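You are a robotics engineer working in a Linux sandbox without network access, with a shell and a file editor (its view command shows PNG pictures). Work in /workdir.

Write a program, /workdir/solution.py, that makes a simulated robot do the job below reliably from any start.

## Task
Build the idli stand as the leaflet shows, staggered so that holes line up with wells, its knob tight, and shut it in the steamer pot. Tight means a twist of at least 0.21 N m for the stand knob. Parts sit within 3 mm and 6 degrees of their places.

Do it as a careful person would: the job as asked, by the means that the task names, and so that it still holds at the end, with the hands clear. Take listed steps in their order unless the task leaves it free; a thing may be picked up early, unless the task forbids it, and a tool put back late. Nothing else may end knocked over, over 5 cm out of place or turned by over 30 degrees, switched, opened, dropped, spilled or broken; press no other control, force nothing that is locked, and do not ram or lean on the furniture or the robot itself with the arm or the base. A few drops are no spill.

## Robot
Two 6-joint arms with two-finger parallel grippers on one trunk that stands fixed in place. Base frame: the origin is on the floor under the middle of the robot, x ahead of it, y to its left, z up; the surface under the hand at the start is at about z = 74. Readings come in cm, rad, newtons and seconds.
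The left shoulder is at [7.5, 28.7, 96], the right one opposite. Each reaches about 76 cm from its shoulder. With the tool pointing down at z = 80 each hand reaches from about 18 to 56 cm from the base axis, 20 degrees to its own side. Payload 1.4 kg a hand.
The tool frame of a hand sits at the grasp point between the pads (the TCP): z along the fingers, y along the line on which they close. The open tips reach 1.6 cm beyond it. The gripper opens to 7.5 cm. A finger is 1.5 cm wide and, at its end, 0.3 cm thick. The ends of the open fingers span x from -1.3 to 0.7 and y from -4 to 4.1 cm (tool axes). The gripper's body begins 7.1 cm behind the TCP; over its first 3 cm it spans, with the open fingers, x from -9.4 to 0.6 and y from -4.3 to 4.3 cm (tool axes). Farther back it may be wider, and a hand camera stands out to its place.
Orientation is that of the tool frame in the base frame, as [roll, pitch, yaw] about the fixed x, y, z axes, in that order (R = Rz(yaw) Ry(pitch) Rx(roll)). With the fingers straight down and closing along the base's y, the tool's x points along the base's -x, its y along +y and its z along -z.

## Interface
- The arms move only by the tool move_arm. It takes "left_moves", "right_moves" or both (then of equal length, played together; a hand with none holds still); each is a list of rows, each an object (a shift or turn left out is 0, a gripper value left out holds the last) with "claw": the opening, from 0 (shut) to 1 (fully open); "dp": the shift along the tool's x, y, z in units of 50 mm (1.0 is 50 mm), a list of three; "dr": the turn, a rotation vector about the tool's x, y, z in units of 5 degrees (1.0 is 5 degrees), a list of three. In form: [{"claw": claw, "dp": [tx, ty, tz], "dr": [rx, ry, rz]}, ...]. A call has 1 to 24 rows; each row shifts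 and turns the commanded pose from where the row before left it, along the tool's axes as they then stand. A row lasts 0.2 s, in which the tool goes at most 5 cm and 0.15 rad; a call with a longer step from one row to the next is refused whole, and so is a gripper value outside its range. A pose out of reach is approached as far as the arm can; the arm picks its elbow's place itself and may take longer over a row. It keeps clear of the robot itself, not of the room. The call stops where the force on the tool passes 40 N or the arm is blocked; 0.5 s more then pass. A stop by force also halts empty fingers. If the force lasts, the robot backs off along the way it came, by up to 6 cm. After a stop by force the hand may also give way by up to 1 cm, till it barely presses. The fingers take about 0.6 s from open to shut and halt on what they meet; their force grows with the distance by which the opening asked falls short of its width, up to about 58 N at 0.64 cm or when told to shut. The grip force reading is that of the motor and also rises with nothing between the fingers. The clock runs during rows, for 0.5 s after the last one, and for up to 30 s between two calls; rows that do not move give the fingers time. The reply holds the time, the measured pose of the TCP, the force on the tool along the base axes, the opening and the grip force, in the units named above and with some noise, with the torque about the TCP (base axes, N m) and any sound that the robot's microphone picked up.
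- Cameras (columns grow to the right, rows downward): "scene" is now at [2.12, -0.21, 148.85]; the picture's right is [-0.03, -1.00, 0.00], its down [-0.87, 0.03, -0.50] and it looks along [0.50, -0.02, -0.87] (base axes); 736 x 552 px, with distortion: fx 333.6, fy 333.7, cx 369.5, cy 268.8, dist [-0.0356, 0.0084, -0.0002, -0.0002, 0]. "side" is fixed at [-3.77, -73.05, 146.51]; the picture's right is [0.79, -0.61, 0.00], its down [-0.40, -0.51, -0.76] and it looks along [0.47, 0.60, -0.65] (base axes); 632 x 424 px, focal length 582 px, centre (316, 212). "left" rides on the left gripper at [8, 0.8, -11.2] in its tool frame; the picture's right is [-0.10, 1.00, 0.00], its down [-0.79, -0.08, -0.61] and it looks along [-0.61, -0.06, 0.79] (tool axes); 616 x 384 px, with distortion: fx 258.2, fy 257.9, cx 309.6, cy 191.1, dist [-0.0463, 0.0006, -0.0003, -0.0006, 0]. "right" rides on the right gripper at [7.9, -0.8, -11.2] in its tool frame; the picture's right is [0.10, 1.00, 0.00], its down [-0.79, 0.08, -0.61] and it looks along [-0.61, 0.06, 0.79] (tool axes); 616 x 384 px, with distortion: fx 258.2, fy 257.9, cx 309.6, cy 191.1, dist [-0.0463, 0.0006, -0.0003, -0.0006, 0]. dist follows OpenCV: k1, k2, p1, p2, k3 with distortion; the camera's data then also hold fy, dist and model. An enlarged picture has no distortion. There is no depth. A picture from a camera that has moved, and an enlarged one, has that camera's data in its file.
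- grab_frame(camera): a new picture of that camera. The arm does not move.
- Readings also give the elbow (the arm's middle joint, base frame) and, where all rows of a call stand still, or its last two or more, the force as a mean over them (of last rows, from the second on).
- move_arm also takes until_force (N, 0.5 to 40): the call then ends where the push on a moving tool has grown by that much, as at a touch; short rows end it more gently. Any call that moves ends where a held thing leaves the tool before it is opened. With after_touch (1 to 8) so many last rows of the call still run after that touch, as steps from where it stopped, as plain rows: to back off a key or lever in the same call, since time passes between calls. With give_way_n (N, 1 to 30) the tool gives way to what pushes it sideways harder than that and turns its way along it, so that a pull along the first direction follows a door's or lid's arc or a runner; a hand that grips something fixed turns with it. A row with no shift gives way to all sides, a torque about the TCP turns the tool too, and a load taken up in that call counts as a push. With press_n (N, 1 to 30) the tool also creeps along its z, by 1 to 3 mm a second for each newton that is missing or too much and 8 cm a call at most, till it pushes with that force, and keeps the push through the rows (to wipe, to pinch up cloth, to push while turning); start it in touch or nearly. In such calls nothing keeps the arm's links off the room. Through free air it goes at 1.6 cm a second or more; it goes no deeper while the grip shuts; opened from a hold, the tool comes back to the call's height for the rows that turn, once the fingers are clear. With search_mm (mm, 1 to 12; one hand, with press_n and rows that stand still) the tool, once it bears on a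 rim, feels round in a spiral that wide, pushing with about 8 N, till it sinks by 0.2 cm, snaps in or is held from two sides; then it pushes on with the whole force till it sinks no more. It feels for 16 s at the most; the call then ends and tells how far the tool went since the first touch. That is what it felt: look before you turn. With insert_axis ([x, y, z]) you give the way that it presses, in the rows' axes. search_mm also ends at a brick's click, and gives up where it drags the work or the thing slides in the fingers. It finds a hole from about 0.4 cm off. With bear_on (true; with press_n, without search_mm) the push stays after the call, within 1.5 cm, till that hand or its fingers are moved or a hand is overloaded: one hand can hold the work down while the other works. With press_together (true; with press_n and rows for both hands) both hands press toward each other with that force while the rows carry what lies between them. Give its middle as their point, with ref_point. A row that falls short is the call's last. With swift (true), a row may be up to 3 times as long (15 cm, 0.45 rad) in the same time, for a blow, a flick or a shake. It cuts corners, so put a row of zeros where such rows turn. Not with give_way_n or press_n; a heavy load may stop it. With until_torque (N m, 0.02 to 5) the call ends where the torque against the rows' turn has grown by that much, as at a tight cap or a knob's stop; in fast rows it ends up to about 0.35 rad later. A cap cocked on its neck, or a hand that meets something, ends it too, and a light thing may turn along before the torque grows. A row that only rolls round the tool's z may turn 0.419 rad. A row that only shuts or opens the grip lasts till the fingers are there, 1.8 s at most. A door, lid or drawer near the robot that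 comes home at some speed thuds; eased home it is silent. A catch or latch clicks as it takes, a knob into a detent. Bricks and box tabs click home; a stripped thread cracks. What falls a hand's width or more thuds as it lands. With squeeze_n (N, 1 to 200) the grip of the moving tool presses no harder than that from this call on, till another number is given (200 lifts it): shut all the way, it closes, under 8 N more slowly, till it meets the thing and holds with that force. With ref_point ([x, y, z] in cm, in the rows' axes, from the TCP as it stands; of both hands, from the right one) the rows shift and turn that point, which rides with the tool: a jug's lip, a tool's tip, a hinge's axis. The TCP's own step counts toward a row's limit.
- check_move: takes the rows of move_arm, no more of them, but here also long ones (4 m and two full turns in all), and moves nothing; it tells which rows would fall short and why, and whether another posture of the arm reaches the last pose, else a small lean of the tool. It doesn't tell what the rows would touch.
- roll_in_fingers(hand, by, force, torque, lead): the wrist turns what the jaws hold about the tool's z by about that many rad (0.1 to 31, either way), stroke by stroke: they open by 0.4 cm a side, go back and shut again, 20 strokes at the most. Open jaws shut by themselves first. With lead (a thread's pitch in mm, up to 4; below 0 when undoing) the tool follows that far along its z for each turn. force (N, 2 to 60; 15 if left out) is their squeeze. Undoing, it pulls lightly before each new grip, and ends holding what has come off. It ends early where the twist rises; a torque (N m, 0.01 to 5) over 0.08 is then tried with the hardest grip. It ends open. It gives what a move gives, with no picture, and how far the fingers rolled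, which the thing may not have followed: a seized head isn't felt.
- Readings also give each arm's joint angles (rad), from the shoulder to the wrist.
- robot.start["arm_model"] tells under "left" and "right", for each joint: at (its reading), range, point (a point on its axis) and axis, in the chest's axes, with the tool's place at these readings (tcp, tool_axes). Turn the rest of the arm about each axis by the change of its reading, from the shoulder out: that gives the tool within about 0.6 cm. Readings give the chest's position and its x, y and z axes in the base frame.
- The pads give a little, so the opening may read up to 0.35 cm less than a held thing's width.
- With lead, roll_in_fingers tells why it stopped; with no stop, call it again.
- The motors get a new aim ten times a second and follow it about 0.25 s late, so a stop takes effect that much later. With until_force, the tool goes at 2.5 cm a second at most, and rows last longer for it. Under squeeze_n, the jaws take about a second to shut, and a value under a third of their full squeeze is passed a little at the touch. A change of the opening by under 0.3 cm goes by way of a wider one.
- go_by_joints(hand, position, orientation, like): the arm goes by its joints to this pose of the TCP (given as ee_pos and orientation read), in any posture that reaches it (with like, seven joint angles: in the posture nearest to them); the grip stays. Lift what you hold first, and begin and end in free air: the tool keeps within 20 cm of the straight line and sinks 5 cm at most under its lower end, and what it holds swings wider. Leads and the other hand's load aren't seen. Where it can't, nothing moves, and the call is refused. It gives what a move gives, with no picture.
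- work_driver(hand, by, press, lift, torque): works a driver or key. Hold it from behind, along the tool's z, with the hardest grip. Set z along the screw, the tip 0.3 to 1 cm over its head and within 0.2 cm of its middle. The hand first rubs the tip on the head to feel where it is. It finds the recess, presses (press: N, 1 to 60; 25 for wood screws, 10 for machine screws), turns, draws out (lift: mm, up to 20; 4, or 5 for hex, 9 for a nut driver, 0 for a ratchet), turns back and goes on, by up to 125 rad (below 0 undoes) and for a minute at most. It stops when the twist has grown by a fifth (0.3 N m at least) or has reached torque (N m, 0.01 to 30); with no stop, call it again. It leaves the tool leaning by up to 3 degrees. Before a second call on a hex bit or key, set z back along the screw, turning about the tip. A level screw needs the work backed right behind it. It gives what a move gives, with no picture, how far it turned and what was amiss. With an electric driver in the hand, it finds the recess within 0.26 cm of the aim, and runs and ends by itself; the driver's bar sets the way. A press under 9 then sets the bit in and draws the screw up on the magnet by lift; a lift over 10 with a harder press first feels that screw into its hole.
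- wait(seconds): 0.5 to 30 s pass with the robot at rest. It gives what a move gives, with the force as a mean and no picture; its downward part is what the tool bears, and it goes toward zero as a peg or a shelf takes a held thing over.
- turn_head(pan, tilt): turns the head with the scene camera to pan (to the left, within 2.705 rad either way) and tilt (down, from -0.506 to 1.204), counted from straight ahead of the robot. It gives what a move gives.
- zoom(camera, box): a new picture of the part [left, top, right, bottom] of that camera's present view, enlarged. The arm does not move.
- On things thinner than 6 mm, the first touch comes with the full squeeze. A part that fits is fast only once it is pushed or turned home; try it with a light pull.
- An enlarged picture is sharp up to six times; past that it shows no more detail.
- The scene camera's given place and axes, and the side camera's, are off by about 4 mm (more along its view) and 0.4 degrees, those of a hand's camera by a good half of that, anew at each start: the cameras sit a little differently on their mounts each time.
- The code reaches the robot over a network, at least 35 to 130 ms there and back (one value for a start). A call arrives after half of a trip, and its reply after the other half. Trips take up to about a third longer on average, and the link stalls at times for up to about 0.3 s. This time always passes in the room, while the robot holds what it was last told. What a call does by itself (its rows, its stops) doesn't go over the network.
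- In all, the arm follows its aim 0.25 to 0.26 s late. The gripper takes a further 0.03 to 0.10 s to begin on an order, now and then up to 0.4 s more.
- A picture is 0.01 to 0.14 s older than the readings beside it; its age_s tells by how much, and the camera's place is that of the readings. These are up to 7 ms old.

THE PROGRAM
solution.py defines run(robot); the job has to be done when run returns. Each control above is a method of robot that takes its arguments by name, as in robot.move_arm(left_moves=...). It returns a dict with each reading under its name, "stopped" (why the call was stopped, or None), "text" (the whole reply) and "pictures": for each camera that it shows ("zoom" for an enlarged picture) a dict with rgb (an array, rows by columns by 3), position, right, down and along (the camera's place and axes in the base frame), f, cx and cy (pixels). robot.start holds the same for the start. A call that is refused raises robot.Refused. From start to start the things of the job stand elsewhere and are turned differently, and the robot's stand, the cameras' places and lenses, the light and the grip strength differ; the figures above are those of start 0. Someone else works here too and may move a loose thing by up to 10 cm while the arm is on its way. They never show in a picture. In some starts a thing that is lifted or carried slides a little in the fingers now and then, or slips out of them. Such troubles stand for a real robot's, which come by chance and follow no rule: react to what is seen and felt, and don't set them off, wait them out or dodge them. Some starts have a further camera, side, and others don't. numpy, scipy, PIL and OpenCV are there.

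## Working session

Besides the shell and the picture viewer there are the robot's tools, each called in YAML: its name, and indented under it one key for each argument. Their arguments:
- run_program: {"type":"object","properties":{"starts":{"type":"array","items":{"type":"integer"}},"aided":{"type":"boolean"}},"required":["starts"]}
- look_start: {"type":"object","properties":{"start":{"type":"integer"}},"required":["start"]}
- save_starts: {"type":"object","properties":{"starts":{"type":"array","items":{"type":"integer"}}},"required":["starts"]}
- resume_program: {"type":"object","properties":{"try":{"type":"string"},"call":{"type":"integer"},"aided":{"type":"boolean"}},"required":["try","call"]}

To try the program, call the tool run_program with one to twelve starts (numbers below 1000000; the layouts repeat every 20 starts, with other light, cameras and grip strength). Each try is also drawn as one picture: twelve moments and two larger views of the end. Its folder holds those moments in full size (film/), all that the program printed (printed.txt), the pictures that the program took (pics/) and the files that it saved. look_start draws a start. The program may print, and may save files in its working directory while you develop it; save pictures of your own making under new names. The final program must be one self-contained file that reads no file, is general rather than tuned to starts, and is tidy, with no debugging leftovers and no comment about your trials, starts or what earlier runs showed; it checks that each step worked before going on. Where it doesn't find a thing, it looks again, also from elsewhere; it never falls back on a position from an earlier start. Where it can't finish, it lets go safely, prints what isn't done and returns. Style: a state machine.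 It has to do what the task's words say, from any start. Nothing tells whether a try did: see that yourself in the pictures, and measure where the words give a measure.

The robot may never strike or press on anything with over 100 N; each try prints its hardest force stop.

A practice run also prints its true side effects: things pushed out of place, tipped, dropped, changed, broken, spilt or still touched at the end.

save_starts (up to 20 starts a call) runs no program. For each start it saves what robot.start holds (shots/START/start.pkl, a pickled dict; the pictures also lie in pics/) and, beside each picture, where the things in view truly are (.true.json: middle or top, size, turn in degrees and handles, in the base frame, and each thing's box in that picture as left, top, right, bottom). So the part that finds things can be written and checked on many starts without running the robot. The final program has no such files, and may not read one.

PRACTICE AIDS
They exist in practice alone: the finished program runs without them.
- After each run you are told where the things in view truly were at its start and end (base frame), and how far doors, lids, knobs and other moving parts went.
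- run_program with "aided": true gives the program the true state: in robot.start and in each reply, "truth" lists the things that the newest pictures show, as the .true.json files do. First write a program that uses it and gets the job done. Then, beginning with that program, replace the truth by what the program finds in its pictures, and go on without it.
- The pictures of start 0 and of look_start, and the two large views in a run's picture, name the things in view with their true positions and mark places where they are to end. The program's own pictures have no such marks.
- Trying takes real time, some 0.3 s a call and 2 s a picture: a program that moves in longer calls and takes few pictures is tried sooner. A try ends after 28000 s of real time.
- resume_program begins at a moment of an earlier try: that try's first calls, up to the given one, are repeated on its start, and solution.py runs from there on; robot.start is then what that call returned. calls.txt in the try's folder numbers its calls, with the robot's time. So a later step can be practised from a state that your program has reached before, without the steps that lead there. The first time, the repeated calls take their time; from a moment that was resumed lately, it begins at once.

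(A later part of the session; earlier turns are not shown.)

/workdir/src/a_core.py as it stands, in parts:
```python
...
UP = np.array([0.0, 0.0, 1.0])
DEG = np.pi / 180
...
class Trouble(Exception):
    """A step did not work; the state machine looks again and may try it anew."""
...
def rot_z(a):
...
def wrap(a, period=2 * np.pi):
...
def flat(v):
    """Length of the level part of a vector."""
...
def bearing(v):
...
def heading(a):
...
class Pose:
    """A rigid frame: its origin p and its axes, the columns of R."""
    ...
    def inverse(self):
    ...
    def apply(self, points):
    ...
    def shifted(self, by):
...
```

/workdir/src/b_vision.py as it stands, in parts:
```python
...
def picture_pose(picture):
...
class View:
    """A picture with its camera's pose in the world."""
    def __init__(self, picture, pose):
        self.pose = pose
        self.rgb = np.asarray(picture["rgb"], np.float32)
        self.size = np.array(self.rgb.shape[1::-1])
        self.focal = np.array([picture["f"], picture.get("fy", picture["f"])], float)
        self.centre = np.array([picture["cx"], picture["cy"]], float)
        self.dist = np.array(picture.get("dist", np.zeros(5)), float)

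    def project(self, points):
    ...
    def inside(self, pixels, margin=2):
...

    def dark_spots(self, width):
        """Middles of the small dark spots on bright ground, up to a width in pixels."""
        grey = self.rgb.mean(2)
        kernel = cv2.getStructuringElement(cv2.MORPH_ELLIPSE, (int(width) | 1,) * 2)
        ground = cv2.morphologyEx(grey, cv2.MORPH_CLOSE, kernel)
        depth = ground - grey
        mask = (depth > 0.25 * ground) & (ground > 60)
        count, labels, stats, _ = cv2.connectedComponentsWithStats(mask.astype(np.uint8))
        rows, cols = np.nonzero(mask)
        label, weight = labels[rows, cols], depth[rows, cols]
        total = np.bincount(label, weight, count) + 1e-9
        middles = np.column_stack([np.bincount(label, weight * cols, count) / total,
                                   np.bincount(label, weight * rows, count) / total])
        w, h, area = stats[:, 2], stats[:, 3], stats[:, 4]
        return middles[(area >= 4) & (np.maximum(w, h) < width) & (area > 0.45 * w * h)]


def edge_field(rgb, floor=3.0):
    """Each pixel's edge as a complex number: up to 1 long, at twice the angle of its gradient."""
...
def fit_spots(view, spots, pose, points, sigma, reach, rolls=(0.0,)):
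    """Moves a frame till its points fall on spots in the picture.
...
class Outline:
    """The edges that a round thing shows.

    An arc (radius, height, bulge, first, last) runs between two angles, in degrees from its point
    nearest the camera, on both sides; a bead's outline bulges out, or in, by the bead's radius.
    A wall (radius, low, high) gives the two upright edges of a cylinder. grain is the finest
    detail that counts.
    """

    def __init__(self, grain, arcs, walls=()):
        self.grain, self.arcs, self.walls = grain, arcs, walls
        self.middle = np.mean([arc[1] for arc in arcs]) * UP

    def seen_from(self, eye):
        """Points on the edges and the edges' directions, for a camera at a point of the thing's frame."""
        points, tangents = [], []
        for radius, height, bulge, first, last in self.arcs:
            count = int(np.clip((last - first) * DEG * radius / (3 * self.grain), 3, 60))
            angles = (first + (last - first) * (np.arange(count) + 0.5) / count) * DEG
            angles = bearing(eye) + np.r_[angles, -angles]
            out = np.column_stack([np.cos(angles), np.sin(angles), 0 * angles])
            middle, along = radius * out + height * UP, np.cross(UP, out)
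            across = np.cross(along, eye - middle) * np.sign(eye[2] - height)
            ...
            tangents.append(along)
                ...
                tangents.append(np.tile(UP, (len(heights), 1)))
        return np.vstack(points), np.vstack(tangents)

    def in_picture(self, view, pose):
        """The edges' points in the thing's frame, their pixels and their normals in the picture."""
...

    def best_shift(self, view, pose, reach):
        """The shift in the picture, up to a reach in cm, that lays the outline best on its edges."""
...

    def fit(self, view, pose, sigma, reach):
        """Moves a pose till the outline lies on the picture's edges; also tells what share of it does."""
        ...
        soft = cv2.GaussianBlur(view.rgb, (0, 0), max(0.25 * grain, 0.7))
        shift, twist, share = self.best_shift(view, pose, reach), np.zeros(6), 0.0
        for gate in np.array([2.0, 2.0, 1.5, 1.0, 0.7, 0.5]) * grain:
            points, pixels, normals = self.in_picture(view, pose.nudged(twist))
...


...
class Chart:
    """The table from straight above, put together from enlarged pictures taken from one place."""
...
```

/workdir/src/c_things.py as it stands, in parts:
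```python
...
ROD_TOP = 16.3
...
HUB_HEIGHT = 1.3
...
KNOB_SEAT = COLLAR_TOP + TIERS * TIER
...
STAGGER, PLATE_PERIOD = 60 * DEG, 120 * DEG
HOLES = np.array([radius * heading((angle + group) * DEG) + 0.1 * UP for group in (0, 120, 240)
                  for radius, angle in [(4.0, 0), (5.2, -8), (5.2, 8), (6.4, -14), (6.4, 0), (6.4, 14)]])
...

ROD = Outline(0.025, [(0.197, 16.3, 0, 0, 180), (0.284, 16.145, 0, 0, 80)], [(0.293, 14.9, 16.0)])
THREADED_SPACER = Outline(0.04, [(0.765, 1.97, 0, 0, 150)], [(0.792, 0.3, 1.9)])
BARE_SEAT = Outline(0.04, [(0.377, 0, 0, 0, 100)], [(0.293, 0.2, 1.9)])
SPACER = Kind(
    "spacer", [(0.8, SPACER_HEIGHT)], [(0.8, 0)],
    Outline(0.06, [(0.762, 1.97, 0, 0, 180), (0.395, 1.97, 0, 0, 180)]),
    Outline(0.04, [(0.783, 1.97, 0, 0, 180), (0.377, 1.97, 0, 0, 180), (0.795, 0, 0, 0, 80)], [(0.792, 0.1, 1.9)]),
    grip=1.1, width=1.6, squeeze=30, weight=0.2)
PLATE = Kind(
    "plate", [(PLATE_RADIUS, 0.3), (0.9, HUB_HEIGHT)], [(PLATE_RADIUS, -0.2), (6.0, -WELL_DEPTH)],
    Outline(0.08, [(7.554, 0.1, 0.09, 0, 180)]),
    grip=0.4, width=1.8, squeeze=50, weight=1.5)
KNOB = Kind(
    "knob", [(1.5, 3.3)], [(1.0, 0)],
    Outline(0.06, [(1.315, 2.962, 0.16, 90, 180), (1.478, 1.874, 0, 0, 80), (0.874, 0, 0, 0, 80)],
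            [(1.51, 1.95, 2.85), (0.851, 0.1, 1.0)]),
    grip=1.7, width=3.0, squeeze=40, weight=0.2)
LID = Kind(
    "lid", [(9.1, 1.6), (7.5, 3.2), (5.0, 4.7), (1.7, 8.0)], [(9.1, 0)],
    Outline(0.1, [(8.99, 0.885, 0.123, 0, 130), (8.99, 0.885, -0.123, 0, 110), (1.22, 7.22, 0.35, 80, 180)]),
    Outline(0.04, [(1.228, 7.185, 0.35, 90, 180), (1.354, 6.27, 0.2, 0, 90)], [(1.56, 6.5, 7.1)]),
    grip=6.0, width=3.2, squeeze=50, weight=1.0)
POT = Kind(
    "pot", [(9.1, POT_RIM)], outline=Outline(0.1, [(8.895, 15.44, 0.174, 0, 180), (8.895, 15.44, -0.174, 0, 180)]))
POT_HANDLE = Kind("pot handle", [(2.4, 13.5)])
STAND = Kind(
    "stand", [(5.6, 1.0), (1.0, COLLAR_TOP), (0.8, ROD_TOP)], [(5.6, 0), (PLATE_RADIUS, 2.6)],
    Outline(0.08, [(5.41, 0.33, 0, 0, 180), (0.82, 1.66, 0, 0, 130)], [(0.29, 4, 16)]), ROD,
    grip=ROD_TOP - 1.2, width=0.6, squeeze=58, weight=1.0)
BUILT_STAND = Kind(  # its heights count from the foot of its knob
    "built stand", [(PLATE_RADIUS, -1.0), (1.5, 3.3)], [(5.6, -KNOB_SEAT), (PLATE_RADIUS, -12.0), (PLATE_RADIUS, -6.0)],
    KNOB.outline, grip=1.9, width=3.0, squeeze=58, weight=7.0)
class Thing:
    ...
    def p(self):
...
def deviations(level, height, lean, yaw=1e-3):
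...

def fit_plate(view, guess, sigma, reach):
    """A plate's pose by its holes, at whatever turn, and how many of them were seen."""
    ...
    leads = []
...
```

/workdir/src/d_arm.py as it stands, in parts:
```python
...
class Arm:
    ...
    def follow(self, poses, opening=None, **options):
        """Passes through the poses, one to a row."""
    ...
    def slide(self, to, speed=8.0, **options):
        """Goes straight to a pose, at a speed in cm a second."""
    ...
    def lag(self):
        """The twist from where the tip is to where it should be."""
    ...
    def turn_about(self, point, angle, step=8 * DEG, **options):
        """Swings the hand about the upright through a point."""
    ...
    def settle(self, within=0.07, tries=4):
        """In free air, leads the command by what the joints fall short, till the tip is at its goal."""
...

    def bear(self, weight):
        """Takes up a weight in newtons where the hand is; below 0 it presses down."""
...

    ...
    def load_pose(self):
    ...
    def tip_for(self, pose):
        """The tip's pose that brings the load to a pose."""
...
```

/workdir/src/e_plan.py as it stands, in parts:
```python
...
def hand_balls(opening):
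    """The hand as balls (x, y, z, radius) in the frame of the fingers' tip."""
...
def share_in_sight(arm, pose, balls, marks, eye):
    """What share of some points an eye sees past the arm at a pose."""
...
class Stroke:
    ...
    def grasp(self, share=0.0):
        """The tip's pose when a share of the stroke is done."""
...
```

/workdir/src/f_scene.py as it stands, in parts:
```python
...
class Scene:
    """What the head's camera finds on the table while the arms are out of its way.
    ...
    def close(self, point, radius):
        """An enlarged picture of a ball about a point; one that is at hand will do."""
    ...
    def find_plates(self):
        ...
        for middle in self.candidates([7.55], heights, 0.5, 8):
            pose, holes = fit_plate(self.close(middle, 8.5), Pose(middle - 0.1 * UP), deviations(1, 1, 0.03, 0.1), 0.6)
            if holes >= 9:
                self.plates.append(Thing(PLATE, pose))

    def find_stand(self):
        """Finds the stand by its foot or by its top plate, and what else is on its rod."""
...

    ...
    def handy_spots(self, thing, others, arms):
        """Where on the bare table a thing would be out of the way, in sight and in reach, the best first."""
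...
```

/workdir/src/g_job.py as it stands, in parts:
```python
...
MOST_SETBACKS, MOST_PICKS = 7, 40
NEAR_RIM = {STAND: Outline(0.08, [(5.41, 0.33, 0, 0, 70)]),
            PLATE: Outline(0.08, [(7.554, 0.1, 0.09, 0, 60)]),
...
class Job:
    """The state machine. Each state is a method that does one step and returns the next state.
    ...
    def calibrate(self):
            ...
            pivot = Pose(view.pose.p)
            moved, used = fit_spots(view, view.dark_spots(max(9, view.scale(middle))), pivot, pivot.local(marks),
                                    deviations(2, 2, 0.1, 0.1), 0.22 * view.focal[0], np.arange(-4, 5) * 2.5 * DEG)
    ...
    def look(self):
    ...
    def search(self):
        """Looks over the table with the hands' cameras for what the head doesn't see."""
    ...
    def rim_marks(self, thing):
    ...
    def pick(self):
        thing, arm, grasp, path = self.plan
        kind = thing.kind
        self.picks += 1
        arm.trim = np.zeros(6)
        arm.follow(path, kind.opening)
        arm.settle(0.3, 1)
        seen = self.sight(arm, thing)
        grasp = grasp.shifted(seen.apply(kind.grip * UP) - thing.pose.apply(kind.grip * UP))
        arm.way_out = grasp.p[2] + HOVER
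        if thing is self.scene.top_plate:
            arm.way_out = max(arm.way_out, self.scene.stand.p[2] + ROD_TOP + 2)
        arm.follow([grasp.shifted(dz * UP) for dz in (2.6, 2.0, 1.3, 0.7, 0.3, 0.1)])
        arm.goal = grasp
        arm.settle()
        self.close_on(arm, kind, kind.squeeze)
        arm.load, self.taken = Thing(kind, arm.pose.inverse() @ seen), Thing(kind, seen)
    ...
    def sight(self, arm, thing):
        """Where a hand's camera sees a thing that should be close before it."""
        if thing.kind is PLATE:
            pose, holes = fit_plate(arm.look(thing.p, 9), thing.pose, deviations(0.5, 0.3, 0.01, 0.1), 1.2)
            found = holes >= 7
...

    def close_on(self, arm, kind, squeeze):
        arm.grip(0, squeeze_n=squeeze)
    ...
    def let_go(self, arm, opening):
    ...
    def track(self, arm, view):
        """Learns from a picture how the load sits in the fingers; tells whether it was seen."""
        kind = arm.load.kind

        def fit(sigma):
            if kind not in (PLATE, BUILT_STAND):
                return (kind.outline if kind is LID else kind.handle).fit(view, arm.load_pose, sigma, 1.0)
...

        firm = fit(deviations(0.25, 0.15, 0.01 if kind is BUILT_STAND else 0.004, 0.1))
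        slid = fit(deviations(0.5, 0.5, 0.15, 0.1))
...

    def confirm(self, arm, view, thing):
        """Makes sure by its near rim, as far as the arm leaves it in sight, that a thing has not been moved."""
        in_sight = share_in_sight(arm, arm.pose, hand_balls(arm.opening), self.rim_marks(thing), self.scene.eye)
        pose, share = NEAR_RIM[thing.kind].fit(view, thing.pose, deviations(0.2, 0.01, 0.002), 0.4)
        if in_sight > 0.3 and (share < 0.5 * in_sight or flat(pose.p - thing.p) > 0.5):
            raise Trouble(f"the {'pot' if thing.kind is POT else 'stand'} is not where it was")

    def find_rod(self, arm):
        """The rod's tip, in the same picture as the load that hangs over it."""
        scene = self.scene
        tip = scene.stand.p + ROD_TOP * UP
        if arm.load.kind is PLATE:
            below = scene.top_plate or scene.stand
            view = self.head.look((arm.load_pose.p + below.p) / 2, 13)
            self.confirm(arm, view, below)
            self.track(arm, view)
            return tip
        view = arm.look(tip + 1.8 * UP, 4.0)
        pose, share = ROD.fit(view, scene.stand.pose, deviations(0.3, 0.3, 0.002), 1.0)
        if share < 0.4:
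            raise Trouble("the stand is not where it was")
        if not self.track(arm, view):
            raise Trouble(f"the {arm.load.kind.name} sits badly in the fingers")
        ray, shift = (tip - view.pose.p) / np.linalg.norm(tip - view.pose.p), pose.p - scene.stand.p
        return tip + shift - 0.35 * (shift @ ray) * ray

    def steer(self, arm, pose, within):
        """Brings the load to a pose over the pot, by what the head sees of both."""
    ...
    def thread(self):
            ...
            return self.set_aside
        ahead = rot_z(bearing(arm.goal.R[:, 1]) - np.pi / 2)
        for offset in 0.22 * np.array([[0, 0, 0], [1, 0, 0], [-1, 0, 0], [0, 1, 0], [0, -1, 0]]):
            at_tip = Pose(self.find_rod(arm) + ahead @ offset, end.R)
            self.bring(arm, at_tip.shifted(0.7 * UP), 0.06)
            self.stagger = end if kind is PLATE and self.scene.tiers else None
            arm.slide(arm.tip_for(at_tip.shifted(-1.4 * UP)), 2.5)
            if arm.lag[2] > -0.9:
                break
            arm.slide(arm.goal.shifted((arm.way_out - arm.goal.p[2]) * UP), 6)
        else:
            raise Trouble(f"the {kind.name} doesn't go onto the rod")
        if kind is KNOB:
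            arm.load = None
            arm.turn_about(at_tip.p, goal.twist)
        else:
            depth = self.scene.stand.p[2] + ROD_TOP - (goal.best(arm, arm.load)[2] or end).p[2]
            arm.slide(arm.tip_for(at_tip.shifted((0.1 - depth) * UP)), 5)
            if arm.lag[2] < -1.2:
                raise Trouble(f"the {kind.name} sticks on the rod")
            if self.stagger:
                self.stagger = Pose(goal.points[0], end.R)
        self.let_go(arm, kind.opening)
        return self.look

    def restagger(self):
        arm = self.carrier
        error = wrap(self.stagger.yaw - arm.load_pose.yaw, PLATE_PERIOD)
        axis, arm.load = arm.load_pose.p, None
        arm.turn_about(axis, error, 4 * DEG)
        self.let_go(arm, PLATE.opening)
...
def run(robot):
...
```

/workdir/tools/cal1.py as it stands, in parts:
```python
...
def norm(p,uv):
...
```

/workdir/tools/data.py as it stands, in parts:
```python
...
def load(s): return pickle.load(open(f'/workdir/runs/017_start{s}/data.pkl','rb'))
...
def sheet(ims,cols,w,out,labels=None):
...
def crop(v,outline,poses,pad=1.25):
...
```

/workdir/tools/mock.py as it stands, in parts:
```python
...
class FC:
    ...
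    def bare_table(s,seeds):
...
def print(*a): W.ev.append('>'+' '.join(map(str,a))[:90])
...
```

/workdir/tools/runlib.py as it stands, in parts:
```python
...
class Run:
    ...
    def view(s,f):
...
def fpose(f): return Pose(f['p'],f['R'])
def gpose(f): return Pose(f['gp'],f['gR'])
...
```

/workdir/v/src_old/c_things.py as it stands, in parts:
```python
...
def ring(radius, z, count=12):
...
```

```bash
cd /workdir; cp -r src v/src_018; python3 - <<'E'
import re
def sub(f,a,b,n=1):
    s=open(f).read(); assert s.count(a)>=1,(f,a); open(f,'w').write(s.replace(a,b) if n==0 else s.replace(a,b,n))
f='src/b_vision.py'
sub(f,'''        self.dist = np.array(picture.get("dist", np.zeros(5)), float)
''','''        self.dist = np.array(picture.get("dist", np.zeros(5)), float)
''')
sub(f,'''    A wall (radius, low, high) gives the two upright edges of a cylinder. grain is the finest
    detail that counts.
    """

    def __init__(self, grain, arcs, walls=()):
        self.grain, self.arcs, self.walls = grain, arcs, walls
        self.middle = np.mean([arc[1] for arc in arcs]) * UP
''','''    A wall (radius, low, high) gives the two upright edges of a cylinder. Circles (middle, radius)
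    lie evenly round the axis and tell how the thing is turned. grain is the finest detail that counts.
    """

    def __init__(self, grain, arcs, walls=(), circles=()):
        self.grain, self.arcs, self.walls, self.circles = grain, arcs, walls, circles
        self.middle = np.mean([arc[1] for arc in arcs]) * UP
        self.turns = wrap(np.arange(0, 360 / len(circles), 3), 360 / len(circles)) * DEG if circles else [0.0]
''')
sub(f,'''        return np.vstack(points), np.vstack(tangents)
''','''        for middle, radius in self.circles:
            points.append(middle + ring(radius, 0, 40))
            tangents.append(np.cross(UP, ring(1, 0, 40)))
        return np.vstack(points), np.vstack(tangents)
''')
s=open(f).read()
a=s.index('    def best_shift('); b=s.index('    def fit(self, view')
s=s[:a]+'''    def search(self, view, pose, reach):
        """The turned pose and the shift in the picture, up to a reach in cm, that lay the outline best on edges."""
        scale = view.scale(pose.apply(self.middle))
        shrink = max(self.grain * scale / 1.2, 1.0)
        span = int(reach * scale / shrink) + 1
        field = edge_field(cv2.resize(view.rgb, None, fx=1 / shrink, fy=1 / shrink, interpolation=cv2.INTER_AREA))
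        field = np.pad(field, 2 * span + 2)
        poses = [pose @ Pose(np.zeros(3), rot_z(turn)) for turn in self.turns]
        totals = np.zeros((len(poses), 2 * span + 1, 2 * span + 1))
        for turned, total in zip(poses, totals):
            _, pixels, normals = self.in_picture(view, turned)
            corners = np.round((pixels + 0.5) / shrink - 0.5).astype(int) + span + 2
            for (x, y), slant in zip(corners, (normals @ [1, -1j]) ** 2):
                window = field[max(y, 0):y + 2 * span + 1, max(x, 0):x + 2 * span + 1]
                if window.shape == total.shape:
                    total += (window * slant).real
        offsets = np.moveaxis(np.mgrid[-span:span + 1, -span:span + 1][::-1], 0, -1)
        totals *= 1 - 0.15 * (offsets ** 2).sum(-1) / span ** 2
        best, row, column = np.unravel_index(np.argmax(totals), totals.shape)
        return poses[best], offsets[row, column] * shrink

'''+s[b:]
s=s.replace('''        shift, twist, share = self.best_shift(view, pose, reach), np.zeros(6), 0.0
''','''        (pose, shift), twist, share = self.search(view, pose, reach), np.zeros(6), 0.0
''')
open(f,'w').write(s)
f='src/c_things.py'
sub(f,'''ROD = Outline(0.025, [(0.197, 16.3, 0, 0, 180), (0.284, 16.145, 0, 0, 80)], [(0.293, 14.9, 16.0)])
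''','''ROD_END = [(0.197, 16.3, 0, 0, 180), (0.197, 16.3, 0, 90, 180)]
ROD = Outline(0.025, ROD_END + [(0.287, 14.7, 0, 0, 70), (0.287, 14.7, 0, 5, 65)], [(0.29, 14.0, 16.1)])
ROD_IN_HUB = Outline(0.03, ROD_END + [(0.88, KNOB_SEAT, 0, 0, 150)], [(0.29, 15.0, 16.1), (0.9, 13.8, 14.7)])
''')
sub(f,'''    Outline(0.08, [(7.554, 0.1, 0.09, 0, 180)]),
''','''    Outline(0.08, [(7.554, 0.1, 0.09, 0, 180)], circles=[(middle, 2.64) for middle in ring(4.35, 0.02, 6)[1::2]]),
''')
s=open(f).read()
s=s[:s.index('def fit_plate(')].rstrip()+'\n\n\n'
open(f,'w').write(s)
f='src/f_scene.py'
sub(f,'''            pose, holes = fit_plate(self.close(middle, 8.5), Pose(middle - 0.1 * UP), deviations(1, 1, 0.03, 0.1), 0.6)
            if holes >= 9:
                self.plates.append(Thing(PLATE, pose))
''','''            view, sigma = self.close(middle, 8.5), deviations(1, 1, 0.03, 0.1)
            pose, share = PLATE.outline.fit(view, Pose(middle - 0.1 * UP), sigma, 0.6)
            if share > 0.6:
                finer, used = fit_spots(view, view.dark_spots(middle), pose, HOLES, sigma, 0.3 * view.scale(middle))
                self.plates.append(Thing(PLATE, finer if used.sum() >= 14 else pose))
''')
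f='src/b_vision.py'
sub(f,'''    def dark_spots(self, width):
        """Middles of the small dark spots on bright ground, up to a width in pixels."""
        grey = self.rgb.mean(2)
''','''    def dark_spots(self, point):
        """Middles of the dark spots on bright ground that would be under 1 cm wide at a point."""
        grey, width = self.rgb.mean(2), max(9, self.scale(point))
''')
f='src/g_job.py'
sub(f,'view.dark_spots(max(9, view.scale(middle)))','view.dark_spots(middle)')
E
cat > v/u5.py <<'E'
exec(open('/workdir/tools/runlib.py').read())
import time
for s in (40,42,44,47):
    r=Run(f'018_start{s}'); seen=set(); D=[];O=[]
    for f in r.fits:
        if f['tag']!='holes': continue
        v=r.view(f); t0=time.time(); p,sh=PLATE.outline.fit(v,gpose(f),f['sigma'],f['reach']); dt=time.time()-t0
        d=np.r_[p.p-f['p'],wrap(p.yaw-fpose(f).yaw,PLATE_PERIOD)/DEG,p.lean/DEG,sh]
        if f['vp'][2]>140 and f['share']>=14: D.append(d)
        elif f['vp'][2]>140 and f['share']<9 and f['reach']<1: O.append(sh); 
        else: print(s,f['call'],'hand' if f['vp'][2]<140 else 'head','holes',f['share'],p.p,d,'%.2fs'%dt)
    D=np.array(D); print(s,len(D),'mean',D.mean(0),'sd',D.std(0),'minshare',D[:,-1].min(),'rejects',np.array(O))
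E
python3 v/u5.py; sed -i 's/^END3=.*/END3=ROD/' v/u4.py; python3 v/u4.py | cut -c1-120 | sed -n '1,2p;4,6p'
```

```text
40 197 hand holes 5 [52.44 31.19 77.47] [-0.41 -0.31  0.36 -7.47  0.63  0.38] 0.27s
40 210 hand holes 6 [50.93 31.72 77.03] [ 0.19  1.14 -0.61 20.34  0.67  0.38] 0.23s
40 211 hand holes 0 [49.7   9.48 81.01] [ -0.06  -0.24   0.11 -54.68   0.72   0.24] 0.26s
40 212 hand holes 0 [35.17 10.08 80.76] [  0.06   0.21  -0.14 -52.99   0.66   0.21] 0.26s
40 218 hand holes 0 [47.73 14.16 81.1 ] [ 0.    0.14  0.2  33.38  0.39  0.28] 0.23s
40 219 hand holes 0 [35.12 12.6  80.86] [  0.12   0.17  -0.04 -56.87   1.23   0.25] 0.24s
40 227 hand holes 0 [ 37.31 -32.64  80.78] [ -0.08  -0.31  -0.12 -38.48   0.6    0.32] 0.25s
40 32 mean [ 0.06  0.04 -0.14  0.09  0.67  0.92] sd [0.04 0.06 0.13 0.12 0.34 0.1 ] minshare 0.7416666666666667 rejects [0.55 0.42 0.29 0.37 0.42 0.38 0.35 0.35 0.37 0.39 0.34 0.31 0.44 0.39 0.35 0.33 0.38 0.33 0.34 0.25 0.45 0.37 0.33 0.3  0.46 0.4  0.33 0.29 0.45 0.39 0.33 0.3 ]
42 116 hand holes 12 [31.83  6.74 75.32] [-0.   -0.01  0.07  0.01  0.66  0.76] 0.12s
42 145 hand holes 17 [49.85  5.92 75.36] [0.   0.   0.05 0.02 0.67 0.71] 0.17s
42 155 head holes 5 [ 48.2  -13.75  93.45] [-0.07  0.01  0.01 -0.15  0.67  0.7 ] 0.28s
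42 155 head holes 6 [ 48.2  -13.75  93.45] [ 0.42 -0.07 -0.34 -0.43  0.68  0.7 ] 0.27s
42 213 hand holes 15 [31.88  6.52 75.36] [-0.01  0.01  0.05  0.26  0.69  0.79] 0.14s
42 223 head holes 9 [ 47.96 -13.88  93.37] [ 0.01 -0.   -0.04  0.11  0.57  0.73] 0.16s
42 223 head holes 10 [ 47.96 -13.88  93.36] [ 0.11 -0.04 -0.2  -0.14  0.56  0.73] 0.15s
42 28 mean [ 0.03 -0.02 -0.14  0.16  1.1   0.77] sd [0.09 0.06 0.2  0.4  0.52 0.13] minshare 0.6166666666666667 rejects [0.52 0.44 0.3  0.31 0.47 0.3  0.25 0.32 0.46 0.3  0.25 0.33 0.48 0.3  0.26 0.31 0.49 0.27 0.28 0.3  0.49 0.28 0.32 0.27 0.47 0.29 0.32 0.25]
44 44 mean [ 0.06  0.04 -0.16  0.01  0.66  0.9 ] sd [0.03 0.04 0.09 0.12 0.42 0.11] minshare 0.7 rejects [0.42 0.53 0.29 0.35 0.55 0.37 0.28 0.35 0.55 0.37 0.29 0.36 0.39 0.25 0.38 0.31 0.37 0.29 0.37 0.3  0.38 0.3  0.35 0.31 0.34 0.29 0.36 0.28 0.37 0.29 0.36 0.28 0.35 0.29 0.38 0.28 0.39 0.27 0.37
 0.28 0.38 0.29 0.37 0.28]
47 129 hand holes 10 [52.09 30.76 77.13] [-1.09 -3.68  1.9  -1.18  0.2   0.38] 0.14s
47 130 hand holes 0 [52.56  9.84 80.98] [ -0.06  -0.03   0.08 -25.05   0.55   0.25] 0.13s
47 131 hand holes 0 [49.54 10.11 80.94] [  0.06   0.07   0.04 -51.16   0.85   0.27] 0.13s
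47 217 hand holes 12 [35.66 17.19 75.45] [-0.03 -0.03  0.07  0.27  0.66  0.7 ] 0.13s
47 229 head holes 7 [52.39 -3.58 93.84] [-0.08 -0.01  0.04  0.2   0.48  0.71] 0.13s
47 229 head holes 8 [52.39 -3.58 93.83] [-0.04 -0.   -0.09  0.22  0.53  0.71] 0.14s
47 24 mean [ 0.1   0.09 -0.26  0.15  0.86  0.82] sd [0.07 0.1  0.21 0.15 0.41 0.13] minshare 0.6416666666666667 rejects [0.49 0.35 0.27 0.29 0.55 0.28 0.34 0.25 0.56 0.28 0.34 0.29 0.56 0.29 0.36 0.25 0.56 0.28 0.36 0.26 0.56 0.28 0.35 0.24]
40 101 el 23 rod err [-0.07  0.8  -0.29] spacer err [-0.11  0.83 -0.24] rel [ 0.04 -0.02 -0.05] | head-only rel [ 0.21 -
40 109 el 23 rod err [-0.12  0.73 -0.3 ] spacer err [-0.15  0.83 -0.27] rel [ 0.03 -0.1  -0.03] | head-only rel [ 0.19 -
42 88 el 25 rod err [ 0.4  -0.05 -0.22] spacer err [ 0.32 -0.07 -0.15] rel [ 0.08  0.02 -0.07] | head-only rel [0.1  0.2
42 187 el 25 rod err [ 0.24 -0.07 -0.19] spacer err [ 0.3   0.04 -0.15] rel [-0.06 -0.11 -0.04] | head-only rel [-0.02  
47 88 el 26 rod err [ 0.03 -0.26 -0.45] spacer err [ 0.1  -0.31 -0.38] rel [-0.07  0.05 -0.07] | head-only rel [-0.02  0
```

```bash
cd /workdir; cat > v/u6.py <<'E'
exec(open('/workdir/tools/runlib.py').read())
ims=[];lab=[]
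for s,want in ((42,'low'),(44,'false'),(47,'false'),(47,'low')):
    r=Run(f'018_start{s}'); c=[]
    for f in [f for f in r.fits if f['tag']=='holes' and f['vp'][2]>140 and f['reach']<1][8:24]:
        v=r.view(f); p,sh=PLATE.outline.fit(v,gpose(f),f['sigma'],f['reach'])
        if (f['share']>=9)==(want=='low'): c.append((sh if want=='low' else -sh,v,p,f))
    c.sort(key=lambda x:x[0])
    for sh,v,p,f in c[:1]+(c[3:4] if s==42 or want=='false' and s==44 else []):
        ims.append(crop(v,PLATE.outline,[p])); lab.append('%d %.2f holes %d'%(s,abs(sh),f['share']))
sheet(ims,3,480,'v/a.png',lab)
E
python3 v/u6.py
```

```text
(no output)
```

View /workdir/v/a.png

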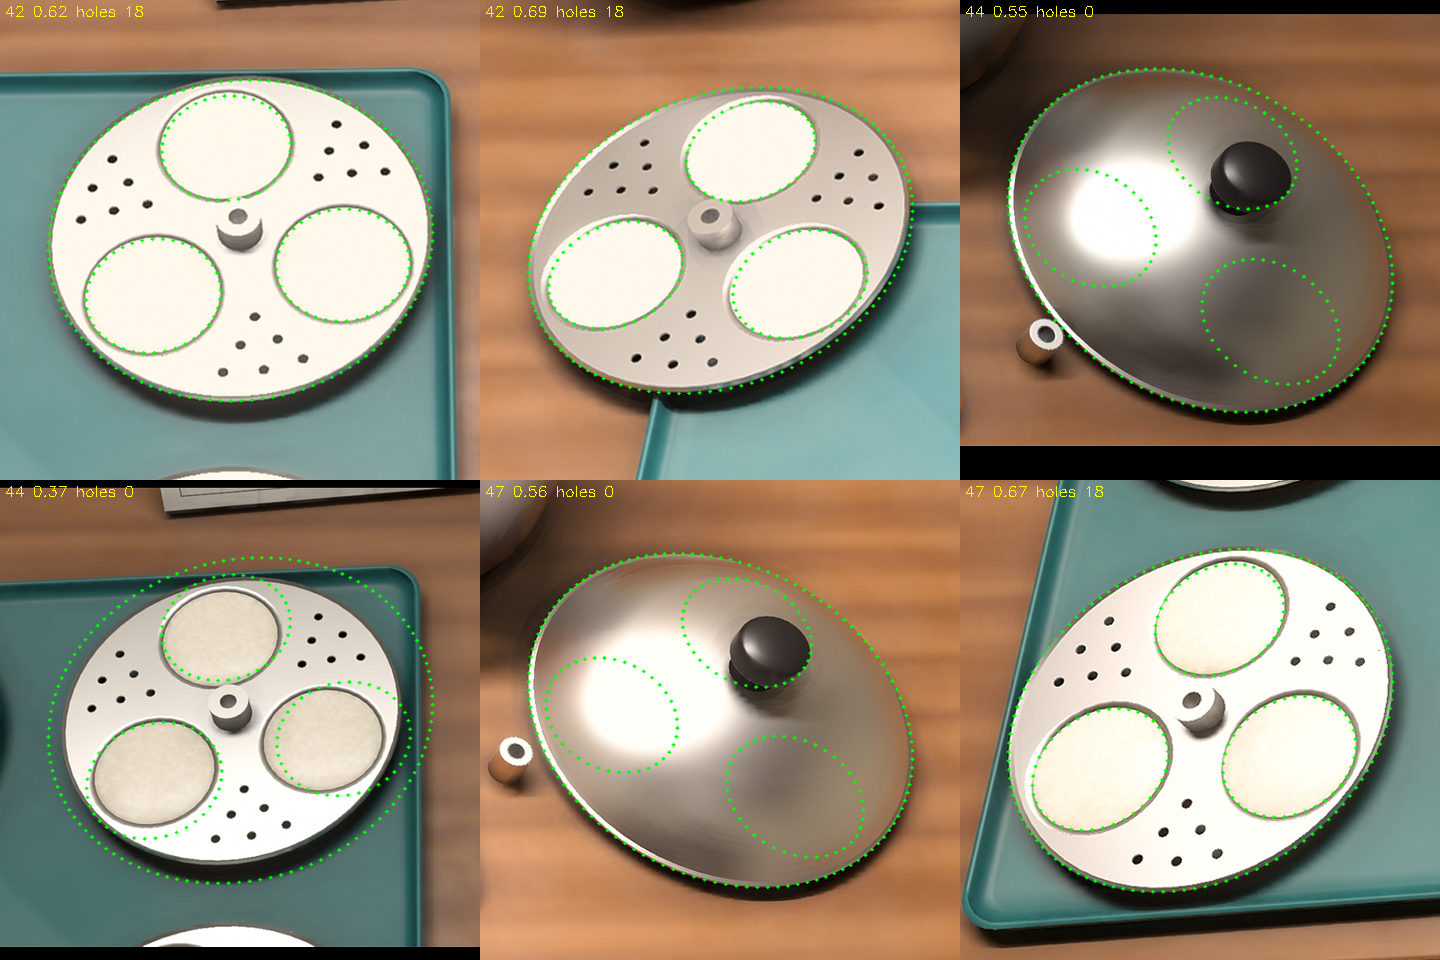

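```bash
cd /workdir; cat > v/u7.py <<'E'
exec(open('/workdir/tools/runlib.py').read())
import time
RIM=Outline(0.08, [(7.554, 0.1, 0.09, 0, 180)])
C=lambda r,z:[(m,r) for m in ring(4.35,z,6)[1::2]]
W=Outline(0.08,[(0.88,1.3,0,0,180)],circles=C(2.66,0.03))
J=Outline(0.08, [(7.54, 0.1, 0.09, 0, 180)],circles=C(2.64,0.02))
def two(v,g,sig,reach):
    p,sh=RIM.fit(v,g,sig,reach); q,sw=W.fit(v,p,deviations(.03,.03,.002,.1),.15)
    return q,sh,sw
for s in (40,42,44,47):
    r=Run(f'018_start{s}'); D=[];O=[]
    for f in r.fits:
        if f['tag']!='holes' or f['sigma'][3]>.1: continue
        v=r.view(f); p,sh,sw=two(v,gpose(f),f['sigma'],f['reach'])
        d=np.r_[p.p-f['p'],wrap(p.yaw-fpose(f).yaw,PLATE_PERIOD)/DEG,p.lean/DEG,sh,sw]
        if f['vp'][2]>140 and f['share']>=14: D.append(d)
        elif f['share']<11 and f['reach']<1: O.append((sh,sw)); 
        else: print(s,f['call'],'hand' if f['vp'][2]<140 else 'head','holes',f['share'],p.p,d)
    D=np.array(D); O=np.array(O); print(s,len(D),'mean',D.mean(0),'sd',D.std(0),'minshare',D[:,-2:].min(0),'rejects max',O.max(0),O[O[:,0]>.6].max(0))
E
python3 v/u7.py
```

```text
40 32 mean [ 0.27  0.17 -0.49  0.03  0.48  0.87  0.88] sd [0.19 0.12 0.32 0.21 0.47 0.11 0.05] minshare [0.65 0.7 ] rejects max [0.98 0.39] [0.98 0.3 ]
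42 116 hand holes 12 [31.84  6.8  75.25] [ 0.01  0.05  0.   -0.19  0.49  0.71  0.69]
42 145 hand holes 17 [49.9   5.93 75.32] [ 0.05  0.01  0.01 -0.    0.53  0.81  0.53]
42 155 head holes 5 [ 48.31 -13.79  93.32] [ 0.03 -0.03 -0.12 -0.2   0.92  0.45  0.62]
42 213 hand holes 15 [31.86  6.44 75.4 ] [-0.03 -0.07  0.09  0.3   1.87  0.58  0.53]
42 223 head holes 9 [ 48.   -13.89  93.29] [ 0.05 -0.01 -0.12  0.17  0.9   0.76  0.68]
42 28 mean [ 0.15  0.02 -0.45  0.14  1.16  0.76  0.71] sd [0.4  0.17 0.71 0.4  0.54 0.07 0.06] minshare [0.65 0.61] rejects max [0.87 0.19] [0.87 0.19]
44 44 mean [ 0.14  0.1  -0.33  0.06  0.59  0.65  0.85] sd [0.04 0.08 0.16 0.2  0.55 0.29 0.09] minshare [0.27 0.53] rejects max [0.98 0.24] [0.98 0.21]
47 217 hand holes 12 [35.69 17.24 75.4 ] [0.01 0.02 0.01 0.26 0.41 0.8  0.59]
47 229 head holes 7 [52.42 -3.57 93.81] [-0.05  0.01  0.02  1.27  0.9   0.71  0.51]
47 24 mean [ 0.26  0.17 -0.53 -0.09  0.78  0.84  0.79] sd [0.14 0.09 0.34 0.33 0.43 0.11 0.07] minshare [0.5 0.7] rejects max [0.98 0.3 ] [0.98 0.15]
```

```bash
cd /workdir; cat > v/u8.py <<'E'
exec(open('/workdir/tools/runlib.py').read())
C=lambda r,z:[(m,r) for m in ring(4.35,z,6)[1::2]]
OS={'W':Outline(0.08,[(0.88,1.3,0,0,180)],circles=C(2.64,0.02)),'W2':Outline(0.08,[(0.88,1.3,0,0,180)],circles=C(2.64,0.05)),
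 'J':Outline(0.08, [(7.535, 0.1, 0.09, 0, 180)],circles=C(2.64,0.04)),'J2':Outline(0.08, [(7.54, 0.1, 0.09, 90, 180)],circles=C(2.64,0.04))}
data=[]
for s in (40,42,44,47):
    r=Run(f'018_start{s}')
    F=[f for f in r.fits if f['tag']=='holes' and f['sigma'][3]<.1]
    G=[f for f in F if f['vp'][2]>140 and f['share']>=14]
    data+=[('tray',r.view(f),f) for f in G[4:12]]+[('hand' if f['vp'][2]<140 else 'held',r.view(f),f) for f in F if f['reach']>1]+[('false',r.view(f),f) for f in F if f['reach']<1 and f['share']<9][4:12]
for k,o in OS.items():
    R={}
    for tag,v,f in data:
        p,sh=o.fit(v,gpose(f),f['sigma'],f['reach']); R.setdefault(tag,[]).append(np.r_[p.p-f['p'],wrap(p.yaw-fpose(f).yaw,PLATE_PERIOD)/DEG,np.linalg.norm(p.R[:2,2]-f['R'][:2,2])/DEG,sh])
    print(k)
    for tag in ('tray','hand','held'): D=np.array(R[tag]); print('  ',tag,len(D),D.mean(0),D.std(0),'min share %.2f'%D[:,-1].min())
    print('   false max %.2f'%np.array(R['false'])[:,-1].max())
E
python3 v/u8.py
```

```text
W
   tray 32 [ 0.03  0.01 -0.06 -0.01  0.18  0.87] [0.02 0.01 0.03 0.02 0.39 0.05] min share 0.72
   hand 4 [ 0.   -0.01  0.02  0.04  0.32  0.65] [0.01 0.01 0.02 0.12 0.04 0.05] min share 0.61
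   held 3 [-0.05  0.   -0.    0.04  0.18  0.64] [0.04 0.01 0.04 0.16 0.04 0.01] min share 0.63
   false max 0.42
W2
   tray 32 [ 0.03  0.01 -0.09 -0.01  0.18  0.89] [0.02 0.01 0.04 0.01 0.37 0.06] min share 0.74
   hand 4 [ 0.01 -0.01 -0.01  0.01  0.33  0.68] [0.02 0.01 0.02 0.1  0.04 0.06] min share 0.62
   held 3 [-0.06  0.   -0.02  0.03  0.19  0.64] [0.03 0.01 0.03 0.14 0.01 0.01] min share 0.63
   false max 0.48
J
   tray 32 [ 0.02  0.03 -0.13  0.12  0.86  0.81] [0.06 0.07 0.15 0.18 0.27 0.1 ] min share 0.68
   hand 4 [-0.01 -0.03  0.08  0.61  0.54  0.67] [0.02 0.01 0.01 0.65 0.27 0.06] min share 0.60
   held 3 [ 0.06  0.03 -0.11  0.34  0.3   0.66] [0.23 0.02 0.2  0.71 0.08 0.03] min share 0.62
   false max 0.55
J2
   tray 32 [ 0.42  0.19 -0.88  0.17  1.02  0.79] [0.38 0.15 0.67 0.41 0.6  0.1 ] min share 0.68
   hand 4 [-0.   -0.01  0.07  0.6   0.6   0.74] [0.02 0.01 0.01 0.68 0.31 0.07] min share 0.66
   held 3 [ 0.07  0.   -0.23 -0.35  0.56  0.53] [0.11 0.09 0.18 0.38 0.24 0.05] min share 0.49
   false max 0.54
```

```bash
cd /workdir; cat > tools/ed.py <<'E'
def sub(f,a,b,n=1):
    f='/workdir/'+f; s=open(f).read(); assert s.count(a)>=1,(f,a); assert n==0 or s.count(a)==1,('many',f,a); open(f,'w').write(s.replace(a,b))
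def between(f,a,b,new):
    f='/workdir/'+f; s=open(f).read(); i=s.index(a); j=s.index(b,i); open(f,'w').write(s[:i]+new+s[j:])
A,B,C,D,E,F,G=['src/'+n+'.py' for n in 'a_core b_vision c_things d_arm e_plan f_scene g_job'.split()]
E
python3 - <<'E'
exec(open('/workdir/tools/ed.py').read())
sub(C,'''Outline(0.08, [(7.554, 0.1, 0.09, 0, 180)], circles=[(middle, 2.64) for middle in ring(4.35, 0.02, 6)[1::2]]),''',
'''Outline(0.08, [(0.88, HUB_HEIGHT, 0, 0, 180)], circles=[(well, 2.635) for well in WELLS]),''')
sub(C,'''HOLES = np.array(''','''WELLS = [4.35 * heading(angle * DEG) + 0.02 * UP for angle in (60, 180, 300)]
HOLES = np.array(''')
between(F,'''            view, sigma = self.close(middle, 8.5)''','''    def find_stand''','''            view = self.close(middle, 8.5)
            pose, share = PLATE.outline.fit(view, Pose(middle - 0.1 * UP), deviations(1, 1, 0.03, 0.1), 0.6)
            if share > 0.55:
                self.plates.append(Thing(PLATE, pose))

''')
sub(D,'''    def bear(self, weight):''','''    def sink(self, pose, heights):
        """Comes down through some heights over a pose, in free air up to the last.

        As the joints keep their way, so does their friction: what they fall short in one step is
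        made up for in the next.
        """
        for height in heights:
            self.trim = self.trim + np.clip(0.9 * self.lag, -0.8, 0.8)
            self.slide(pose.shifted(height * UP), 5)

    def bear(self, weight):''')
sub(G,'''        arm.follow([grasp.shifted(dz * UP) for dz in (2.6, 2.0, 1.3, 0.7, 0.3, 0.1)])
        arm.goal = grasp
        arm.settle()
''','''        arm.sink(grasp, (1.2, 0.5, 0))
        arm.settle(0.13, 2)
''')
between(G,'''        if thing.kind is PLATE:
            pose, holes''','''    def close_on''','''        kind = thing.kind
        view = arm.look(thing.pose.apply(kind.grip * UP), 9 if kind is PLATE else 3.3)
        sigma = deviations(0.5, 0.3, 0.01, 0.1) if kind is PLATE else deviations(0.3, 0.2, 0.002)
        pose, share = kind.handle.fit(view, thing.pose, sigma, 1.2)
        if share < 0.4:
            raise Trouble(f"the {kind.name} is not where it was")
        return pose

''')
between(G,'''        def fit(sigma):
            if kind not in (PLATE''','''        firm = fit(''','''        outline = {LID: LID.outline, BUILT_STAND: PLATE.outline}.get(kind, kind.handle)
        offset = Pose(-HUB_HEIGHT * UP * (kind is BUILT_STAND))

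        def fit(sigma):
            pose, share = outline.fit(view, arm.load_pose @ offset, sigma, 1.1)
            return pose @ offset.inverse(), share

''')
sub(G,'''        kind = arm.load.kind

        outline =''','''        kind = arm.load.kind
        outline =''')
between(G,'''    def confirm(''','''    def steer(''','''    def confirm(self, arm, view, thing):
        """Makes sure by its near rim, as far as the arm leaves it in sight, that a thing has not been moved."""
        in_sight = share_in_sight(arm, arm.pose, hand_balls(arm.opening), self.rim_marks(thing), self.scene.eye)
        pose, share = NEAR_RIM[thing.kind].fit(view, thing.pose, deviations(0.2, 0.01, 0.002), 0.4)
        if in_sight > 0.3 and (share < 0.5 * in_sight or flat(pose.p - thing.p) > 0.4):
            raise Trouble(f"the {'pot' if thing.kind is POT else 'stand'} is not where it was")

    def find_rod(self, arm):
        """The rod's tip, from the same picture as the load that hangs over it."""
        scene, kind = self.scene, arm.load.kind
        stand = scene.stand.pose
        if kind is PLATE:
            below = scene.top_plate or scene.stand
            view = self.head.look((arm.load_pose.p + below.p) / 2, 13)
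            self.confirm(arm, view, below)
        else:
            view = arm.look(stand.p + (ROD_TOP + 1.2) * UP, 4.0)
            stand, share = (ROD_IN_HUB if kind is KNOB else ROD).fit(view, stand, deviations(0.5, 0.5, 0.002), 1.0)
            if share < 0.4:
                raise Trouble("the stand is not where it was")
        if not self.track(arm, view) and kind is not PLATE:
            raise Trouble(f"the {kind.name} sits badly in the fingers")
        return stand.apply(ROD_TOP * UP)

''')
between(G,'''        ahead = rot_z(bearing(arm.goal.R''','''    def restagger''','''        ahead = rot_z(bearing(arm.goal.R[:, 1]) - np.pi / 2)
        for offset in AIMS:
            at_tip = Pose(self.find_rod(arm) + ahead @ offset, end.R)
            if self.slip_on(arm, at_tip):
                break
            arm.slide(arm.goal.shifted((arm.way_out - arm.goal.p[2]) * UP), 6)
        else:
            raise Trouble(f"the {kind.name} doesn't go onto the rod")
        if kind is KNOB:
            arm.slide(arm.goal.shifted(-0.8 * UP), 2.5)
            arm.load = None
            arm.turn_about(at_tip.p, goal.twist)
        else:
            self.stagger = Pose(goal.points[0], end.R) if kind is PLATE and self.scene.tiers else None
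            depth = self.scene.stand.p[2] + ROD_TOP - (goal.best(arm, arm.load)[2] or end).p[2]
            arm.slide(arm.tip_for(at_tip.shifted((0.1 - depth) * UP)), 5)
            if arm.lag[2] < -1.2:
                raise Trouble(f"the {kind.name} sticks on the rod")
        self.let_go(arm, kind.opening)
        return self.look

    def slip_on(self, arm, at_tip):
        """Lowers the load over the rod's tip in steps too short to slide it off; tells whether it went freely."""
        arm.sink(arm.tip_for(at_tip), (1.3, 0.75, 0.35, -0.6))
        if arm.lag[2] > -0.35 and arm.load.kind is not KNOB:
            arm.slide(arm.goal.shifted(-0.6 * UP), 3)
        return arm.lag[2] > -0.35

''')
sub(G,'''NEAR_RIM = {STAND: Outline(0.08, [(5.41, 0.33, 0, 0, 70)]),''','''AIMS = np.array([[-0.06, 0, 0], [-0.35, 0, 0], [0.25, 0, 0], [-0.1, 0.25, 0], [-0.1, -0.25, 0]])  # beside the rod
NEAR_RIM = {STAND: Outline(0.08, [(5.41, 0.33, 0, 0, 70), (5.47, 0.02, 0, 0, 70)]),''')
E
cat > v/u9.py <<'E'
exec(open('/workdir/tools/runlib.py').read())
for s in (42,47):
    r=Run(f'018_start{s}')
    for f in r.fits:
        if 'NEAR_RIM' in f['tag']:
            p,sh=eval(f['tag']).fit(r.view(f),gpose(f),f['sigma'],f['reach']); print(s,f['tag'],p.p-f['gp'],sh,'was',f['p']-f['gp'])
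E
python3 v/u9.py; grep -n "== \|spots\|Looking" runs/018_start44/log.txt | tail -22 | cut -c1-150
```

```text
42 NEAR_RIM[STAND] [-0.04  0.   -0.  ] 0.5462962962962963 was [-0.31  0.07  0.  ]
42 NEAR_RIM[PLATE] [-0.  0. -0.] 0.953125 was [-0.  0. -0.]
47 NEAR_RIM[STAND] [-0.08  0.01 -0.  ] 0.5648148148148148 was [0.   0.03 0.  ]
60:== set_aside call 132 t 96 real 296 cpu 16
61:== recover call 132 t 96 real 296 cpu 16 there is no place for the lid
62:== look call 132 t 96 real 296 cpu 16
65:== set_aside call 148 t 96 real 320 cpu 18
66:== recover call 148 t 96 real 320 cpu 18 there is no place for the lid
67:== look call 148 t 96 real 320 cpu 18
70:== set_aside call 164 t 96 real 345 cpu 20
71:== recover call 164 t 96 real 345 cpu 20 there is no place for the lid
72:== look call 164 t 96 real 345 cpu 20
75:== set_aside call 180 t 96 real 373 cpu 23
76:== recover call 180 t 96 real 373 cpu 23 there is no place for the lid
77:== look call 180 t 96 real 373 cpu 23
80:== set_aside call 196 t 96 real 408 cpu 25
81:== recover call 196 t 96 real 408 cpu 25 there is no place for the lid
82:== look call 196 t 96 real 408 cpu 25
85:== set_aside call 212 t 96 real 439 cpu 27
86:== recover call 212 t 96 real 439 cpu 27 there is no place for the lid
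87:== look call 212 t 96 real 439 cpu 27
90:== set_aside call 228 t 96 real 472 cpu 29
91:== recover call 228 t 96 real 472 cpu 29 there is no place for the lid
92:== give_up call 228 t 96 real 472 cpu 29
93:== set_aside call 228 t 96 real 472 cpu 29
```

```bash
cd /workdir; sed -i 's/(5.47, 0.02, 0, 0, 70)/(5.51, 0, 0, 0, 70)/' src/g_job.py; python3 v/u9.py; cat >> tools/runlib.py <<'E'
class ReplayHead:
    """serves the recorded head pictures of the survey that began at a call"""
    def __init__(s,run,call):
        st=run.dev['states'][call]; s.level=Pose(*st['level']); s.pics=[]; c=call+1
        while c in run.files:
            p=run.d+'/pics/'+run.files[c]; j=json.load(open(p[:-3]+'json')); j['rgb']=cv2.imread(p)[...,::-1]; s.pics.append(View(j,s.level@picture_pose(j))); c+=1
        s.lens=View(run.dev['start']['pictures']['scene'],Pose(*st['lens'])); s.k=0; s.asked=0
    def look(s,point=None,radius=None):
        s.k+=1; s.asked+=1
        if s.k<=4: return s.pics[s.k-1]
        ok=[v for v in s.pics if v.pose.p[2]>140 and v.inside(v.project(point),.8*min(radius*v.scale(point),270))]
        return max(ok,key=lambda v:v.focal[0]) if ok else s.pics[0]
class Stub:
    def __init__(s,start): s.start=start
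def replay(run,call):
    st=run.dev['states'][call]; job=Job(Stub(run.dev['start'])); P=lambda t:t and Pose(*t); K={k.name:k for k in (SPACER,PLATE,KNOB,LID,STAND,BUILT_STAND)}
    job.head=ReplayHead(run,call); job.back,job.stagger=st['back'],P(st['stagger']); vars(job).update(st['flags']); job.uncalibrated=[]
    job.delivery=st['delivery'] and getattr(job,st['delivery']); job.taken=st['taken'] and Thing(K[st['taken'][0]],P(st['taken'][1]))
    for a,d in zip(job.arms,st['arms']):
        vars(a).update(d); a.aim,a.goal,a.reading=P(d['aim']),P(d['goal']),P(d['reading']); a.load=d['load'] and Thing(K[d['load'][0]],P(d['load'][1])); a.allows=lambda poses:True
    job.scene=Scene(job.head,job.back); return job
E
cat > v/u10.py <<'E'
exec(open('/workdir/tools/runlib.py').read())
ims=[]
for s in (44,40):
    r=Run(f'018_start{s}'); print(sorted(r.dev['states']))
    call=[c for c,st in r.dev['states'].items() if any(a['load'] for a in st['arms'])][0]
    job=replay(r,call); sc=job.scene; print(s,call,[(t.kind.name,t.p) for t in sc.things if t.kind is not POT_HANDLE],job.taken.p,job.back,job.head.asked)
    print(sc.handy_spots(job.taken,sc.things,job.arms))
    ch=Chart([sc.overview]); seeds=[one.p+ring(one.kind.radius+2.5,0,36) for one in (sc.stand,sc.lid,job.taken) if one]; bare=ch.bare_table(seeds)
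    im=cv2.resize(ch.rgb,None,fx=.5,fy=.5,interpolation=cv2.INTER_AREA); im[bare]=im[bare]*.5+[0,120,0]; ims.append(im[::-1,::-1])
sheet(ims,2,700,'v/a.png')
E
python3 v/u10.py
```

```text
42 NEAR_RIM[STAND] [0. 0. 0.] 0.9 was [-0.31  0.07  0.  ]
42 NEAR_RIM[PLATE] [-0.  0. -0.] 0.953125 was [-0.  0. -0.]
47 NEAR_RIM[STAND] [-0.03  0.03  0.  ] 0.9363636363636364 was [0.   0.03 0.  ]
[72, 100, 116, 132, 148, 164, 180, 196, 212]
44 100 [('pot', array([ 49.8 , -26.56,  74.01])), ('stand', array([44.17, -4.58, 74.  ])), ('knob', array([21.62, -8.74, 74.2 ])), ('plate', array([49.17, 14.16, 75.42])), ('plate', array([31.11, 14.16, 75.36])), ('plate', array([31.04, 32.21, 75.46])), ('plate', array([49.15, 32.27, 75.4 ])), ('spacer', array([56.02, -3.39, 74.2 ])), ('spacer', array([ 28.02, -30.9 ,  74.2 ])), ('spacer', array([ 30.03, -38.57,  74.2 ])), ('spacer', array([33.55, -5.33, 74.2 ]))] [ 33.16 -40.39  73.98] 60.94165811365272 16
[]
[70, 116, 145, 171, 249, 287]
40 145 [('pot', array([ 54.39, -26.22,  74.  ])), ('stand', array([49.43, -3.29, 73.98])), ('knob', array([ 35.15, -16.38,  74.19])), ('plate', array([36.51, 18.69, 75.41])), ('plate', array([54.62, 19.04, 75.4 ])), ('plate', array([36.2 , 36.81, 75.36])), ('plate', array([54.27, 37.13, 75.42])), ('spacer', array([ 26.04, -20.39,  74.2 ])), ('spacer', array([34.07, -2.46, 74.2 ])), ('spacer', array([29.97,  3.02, 74.19]))] [ 37.95 -39.96  73.61] 66.32354947697284 16
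[]
```

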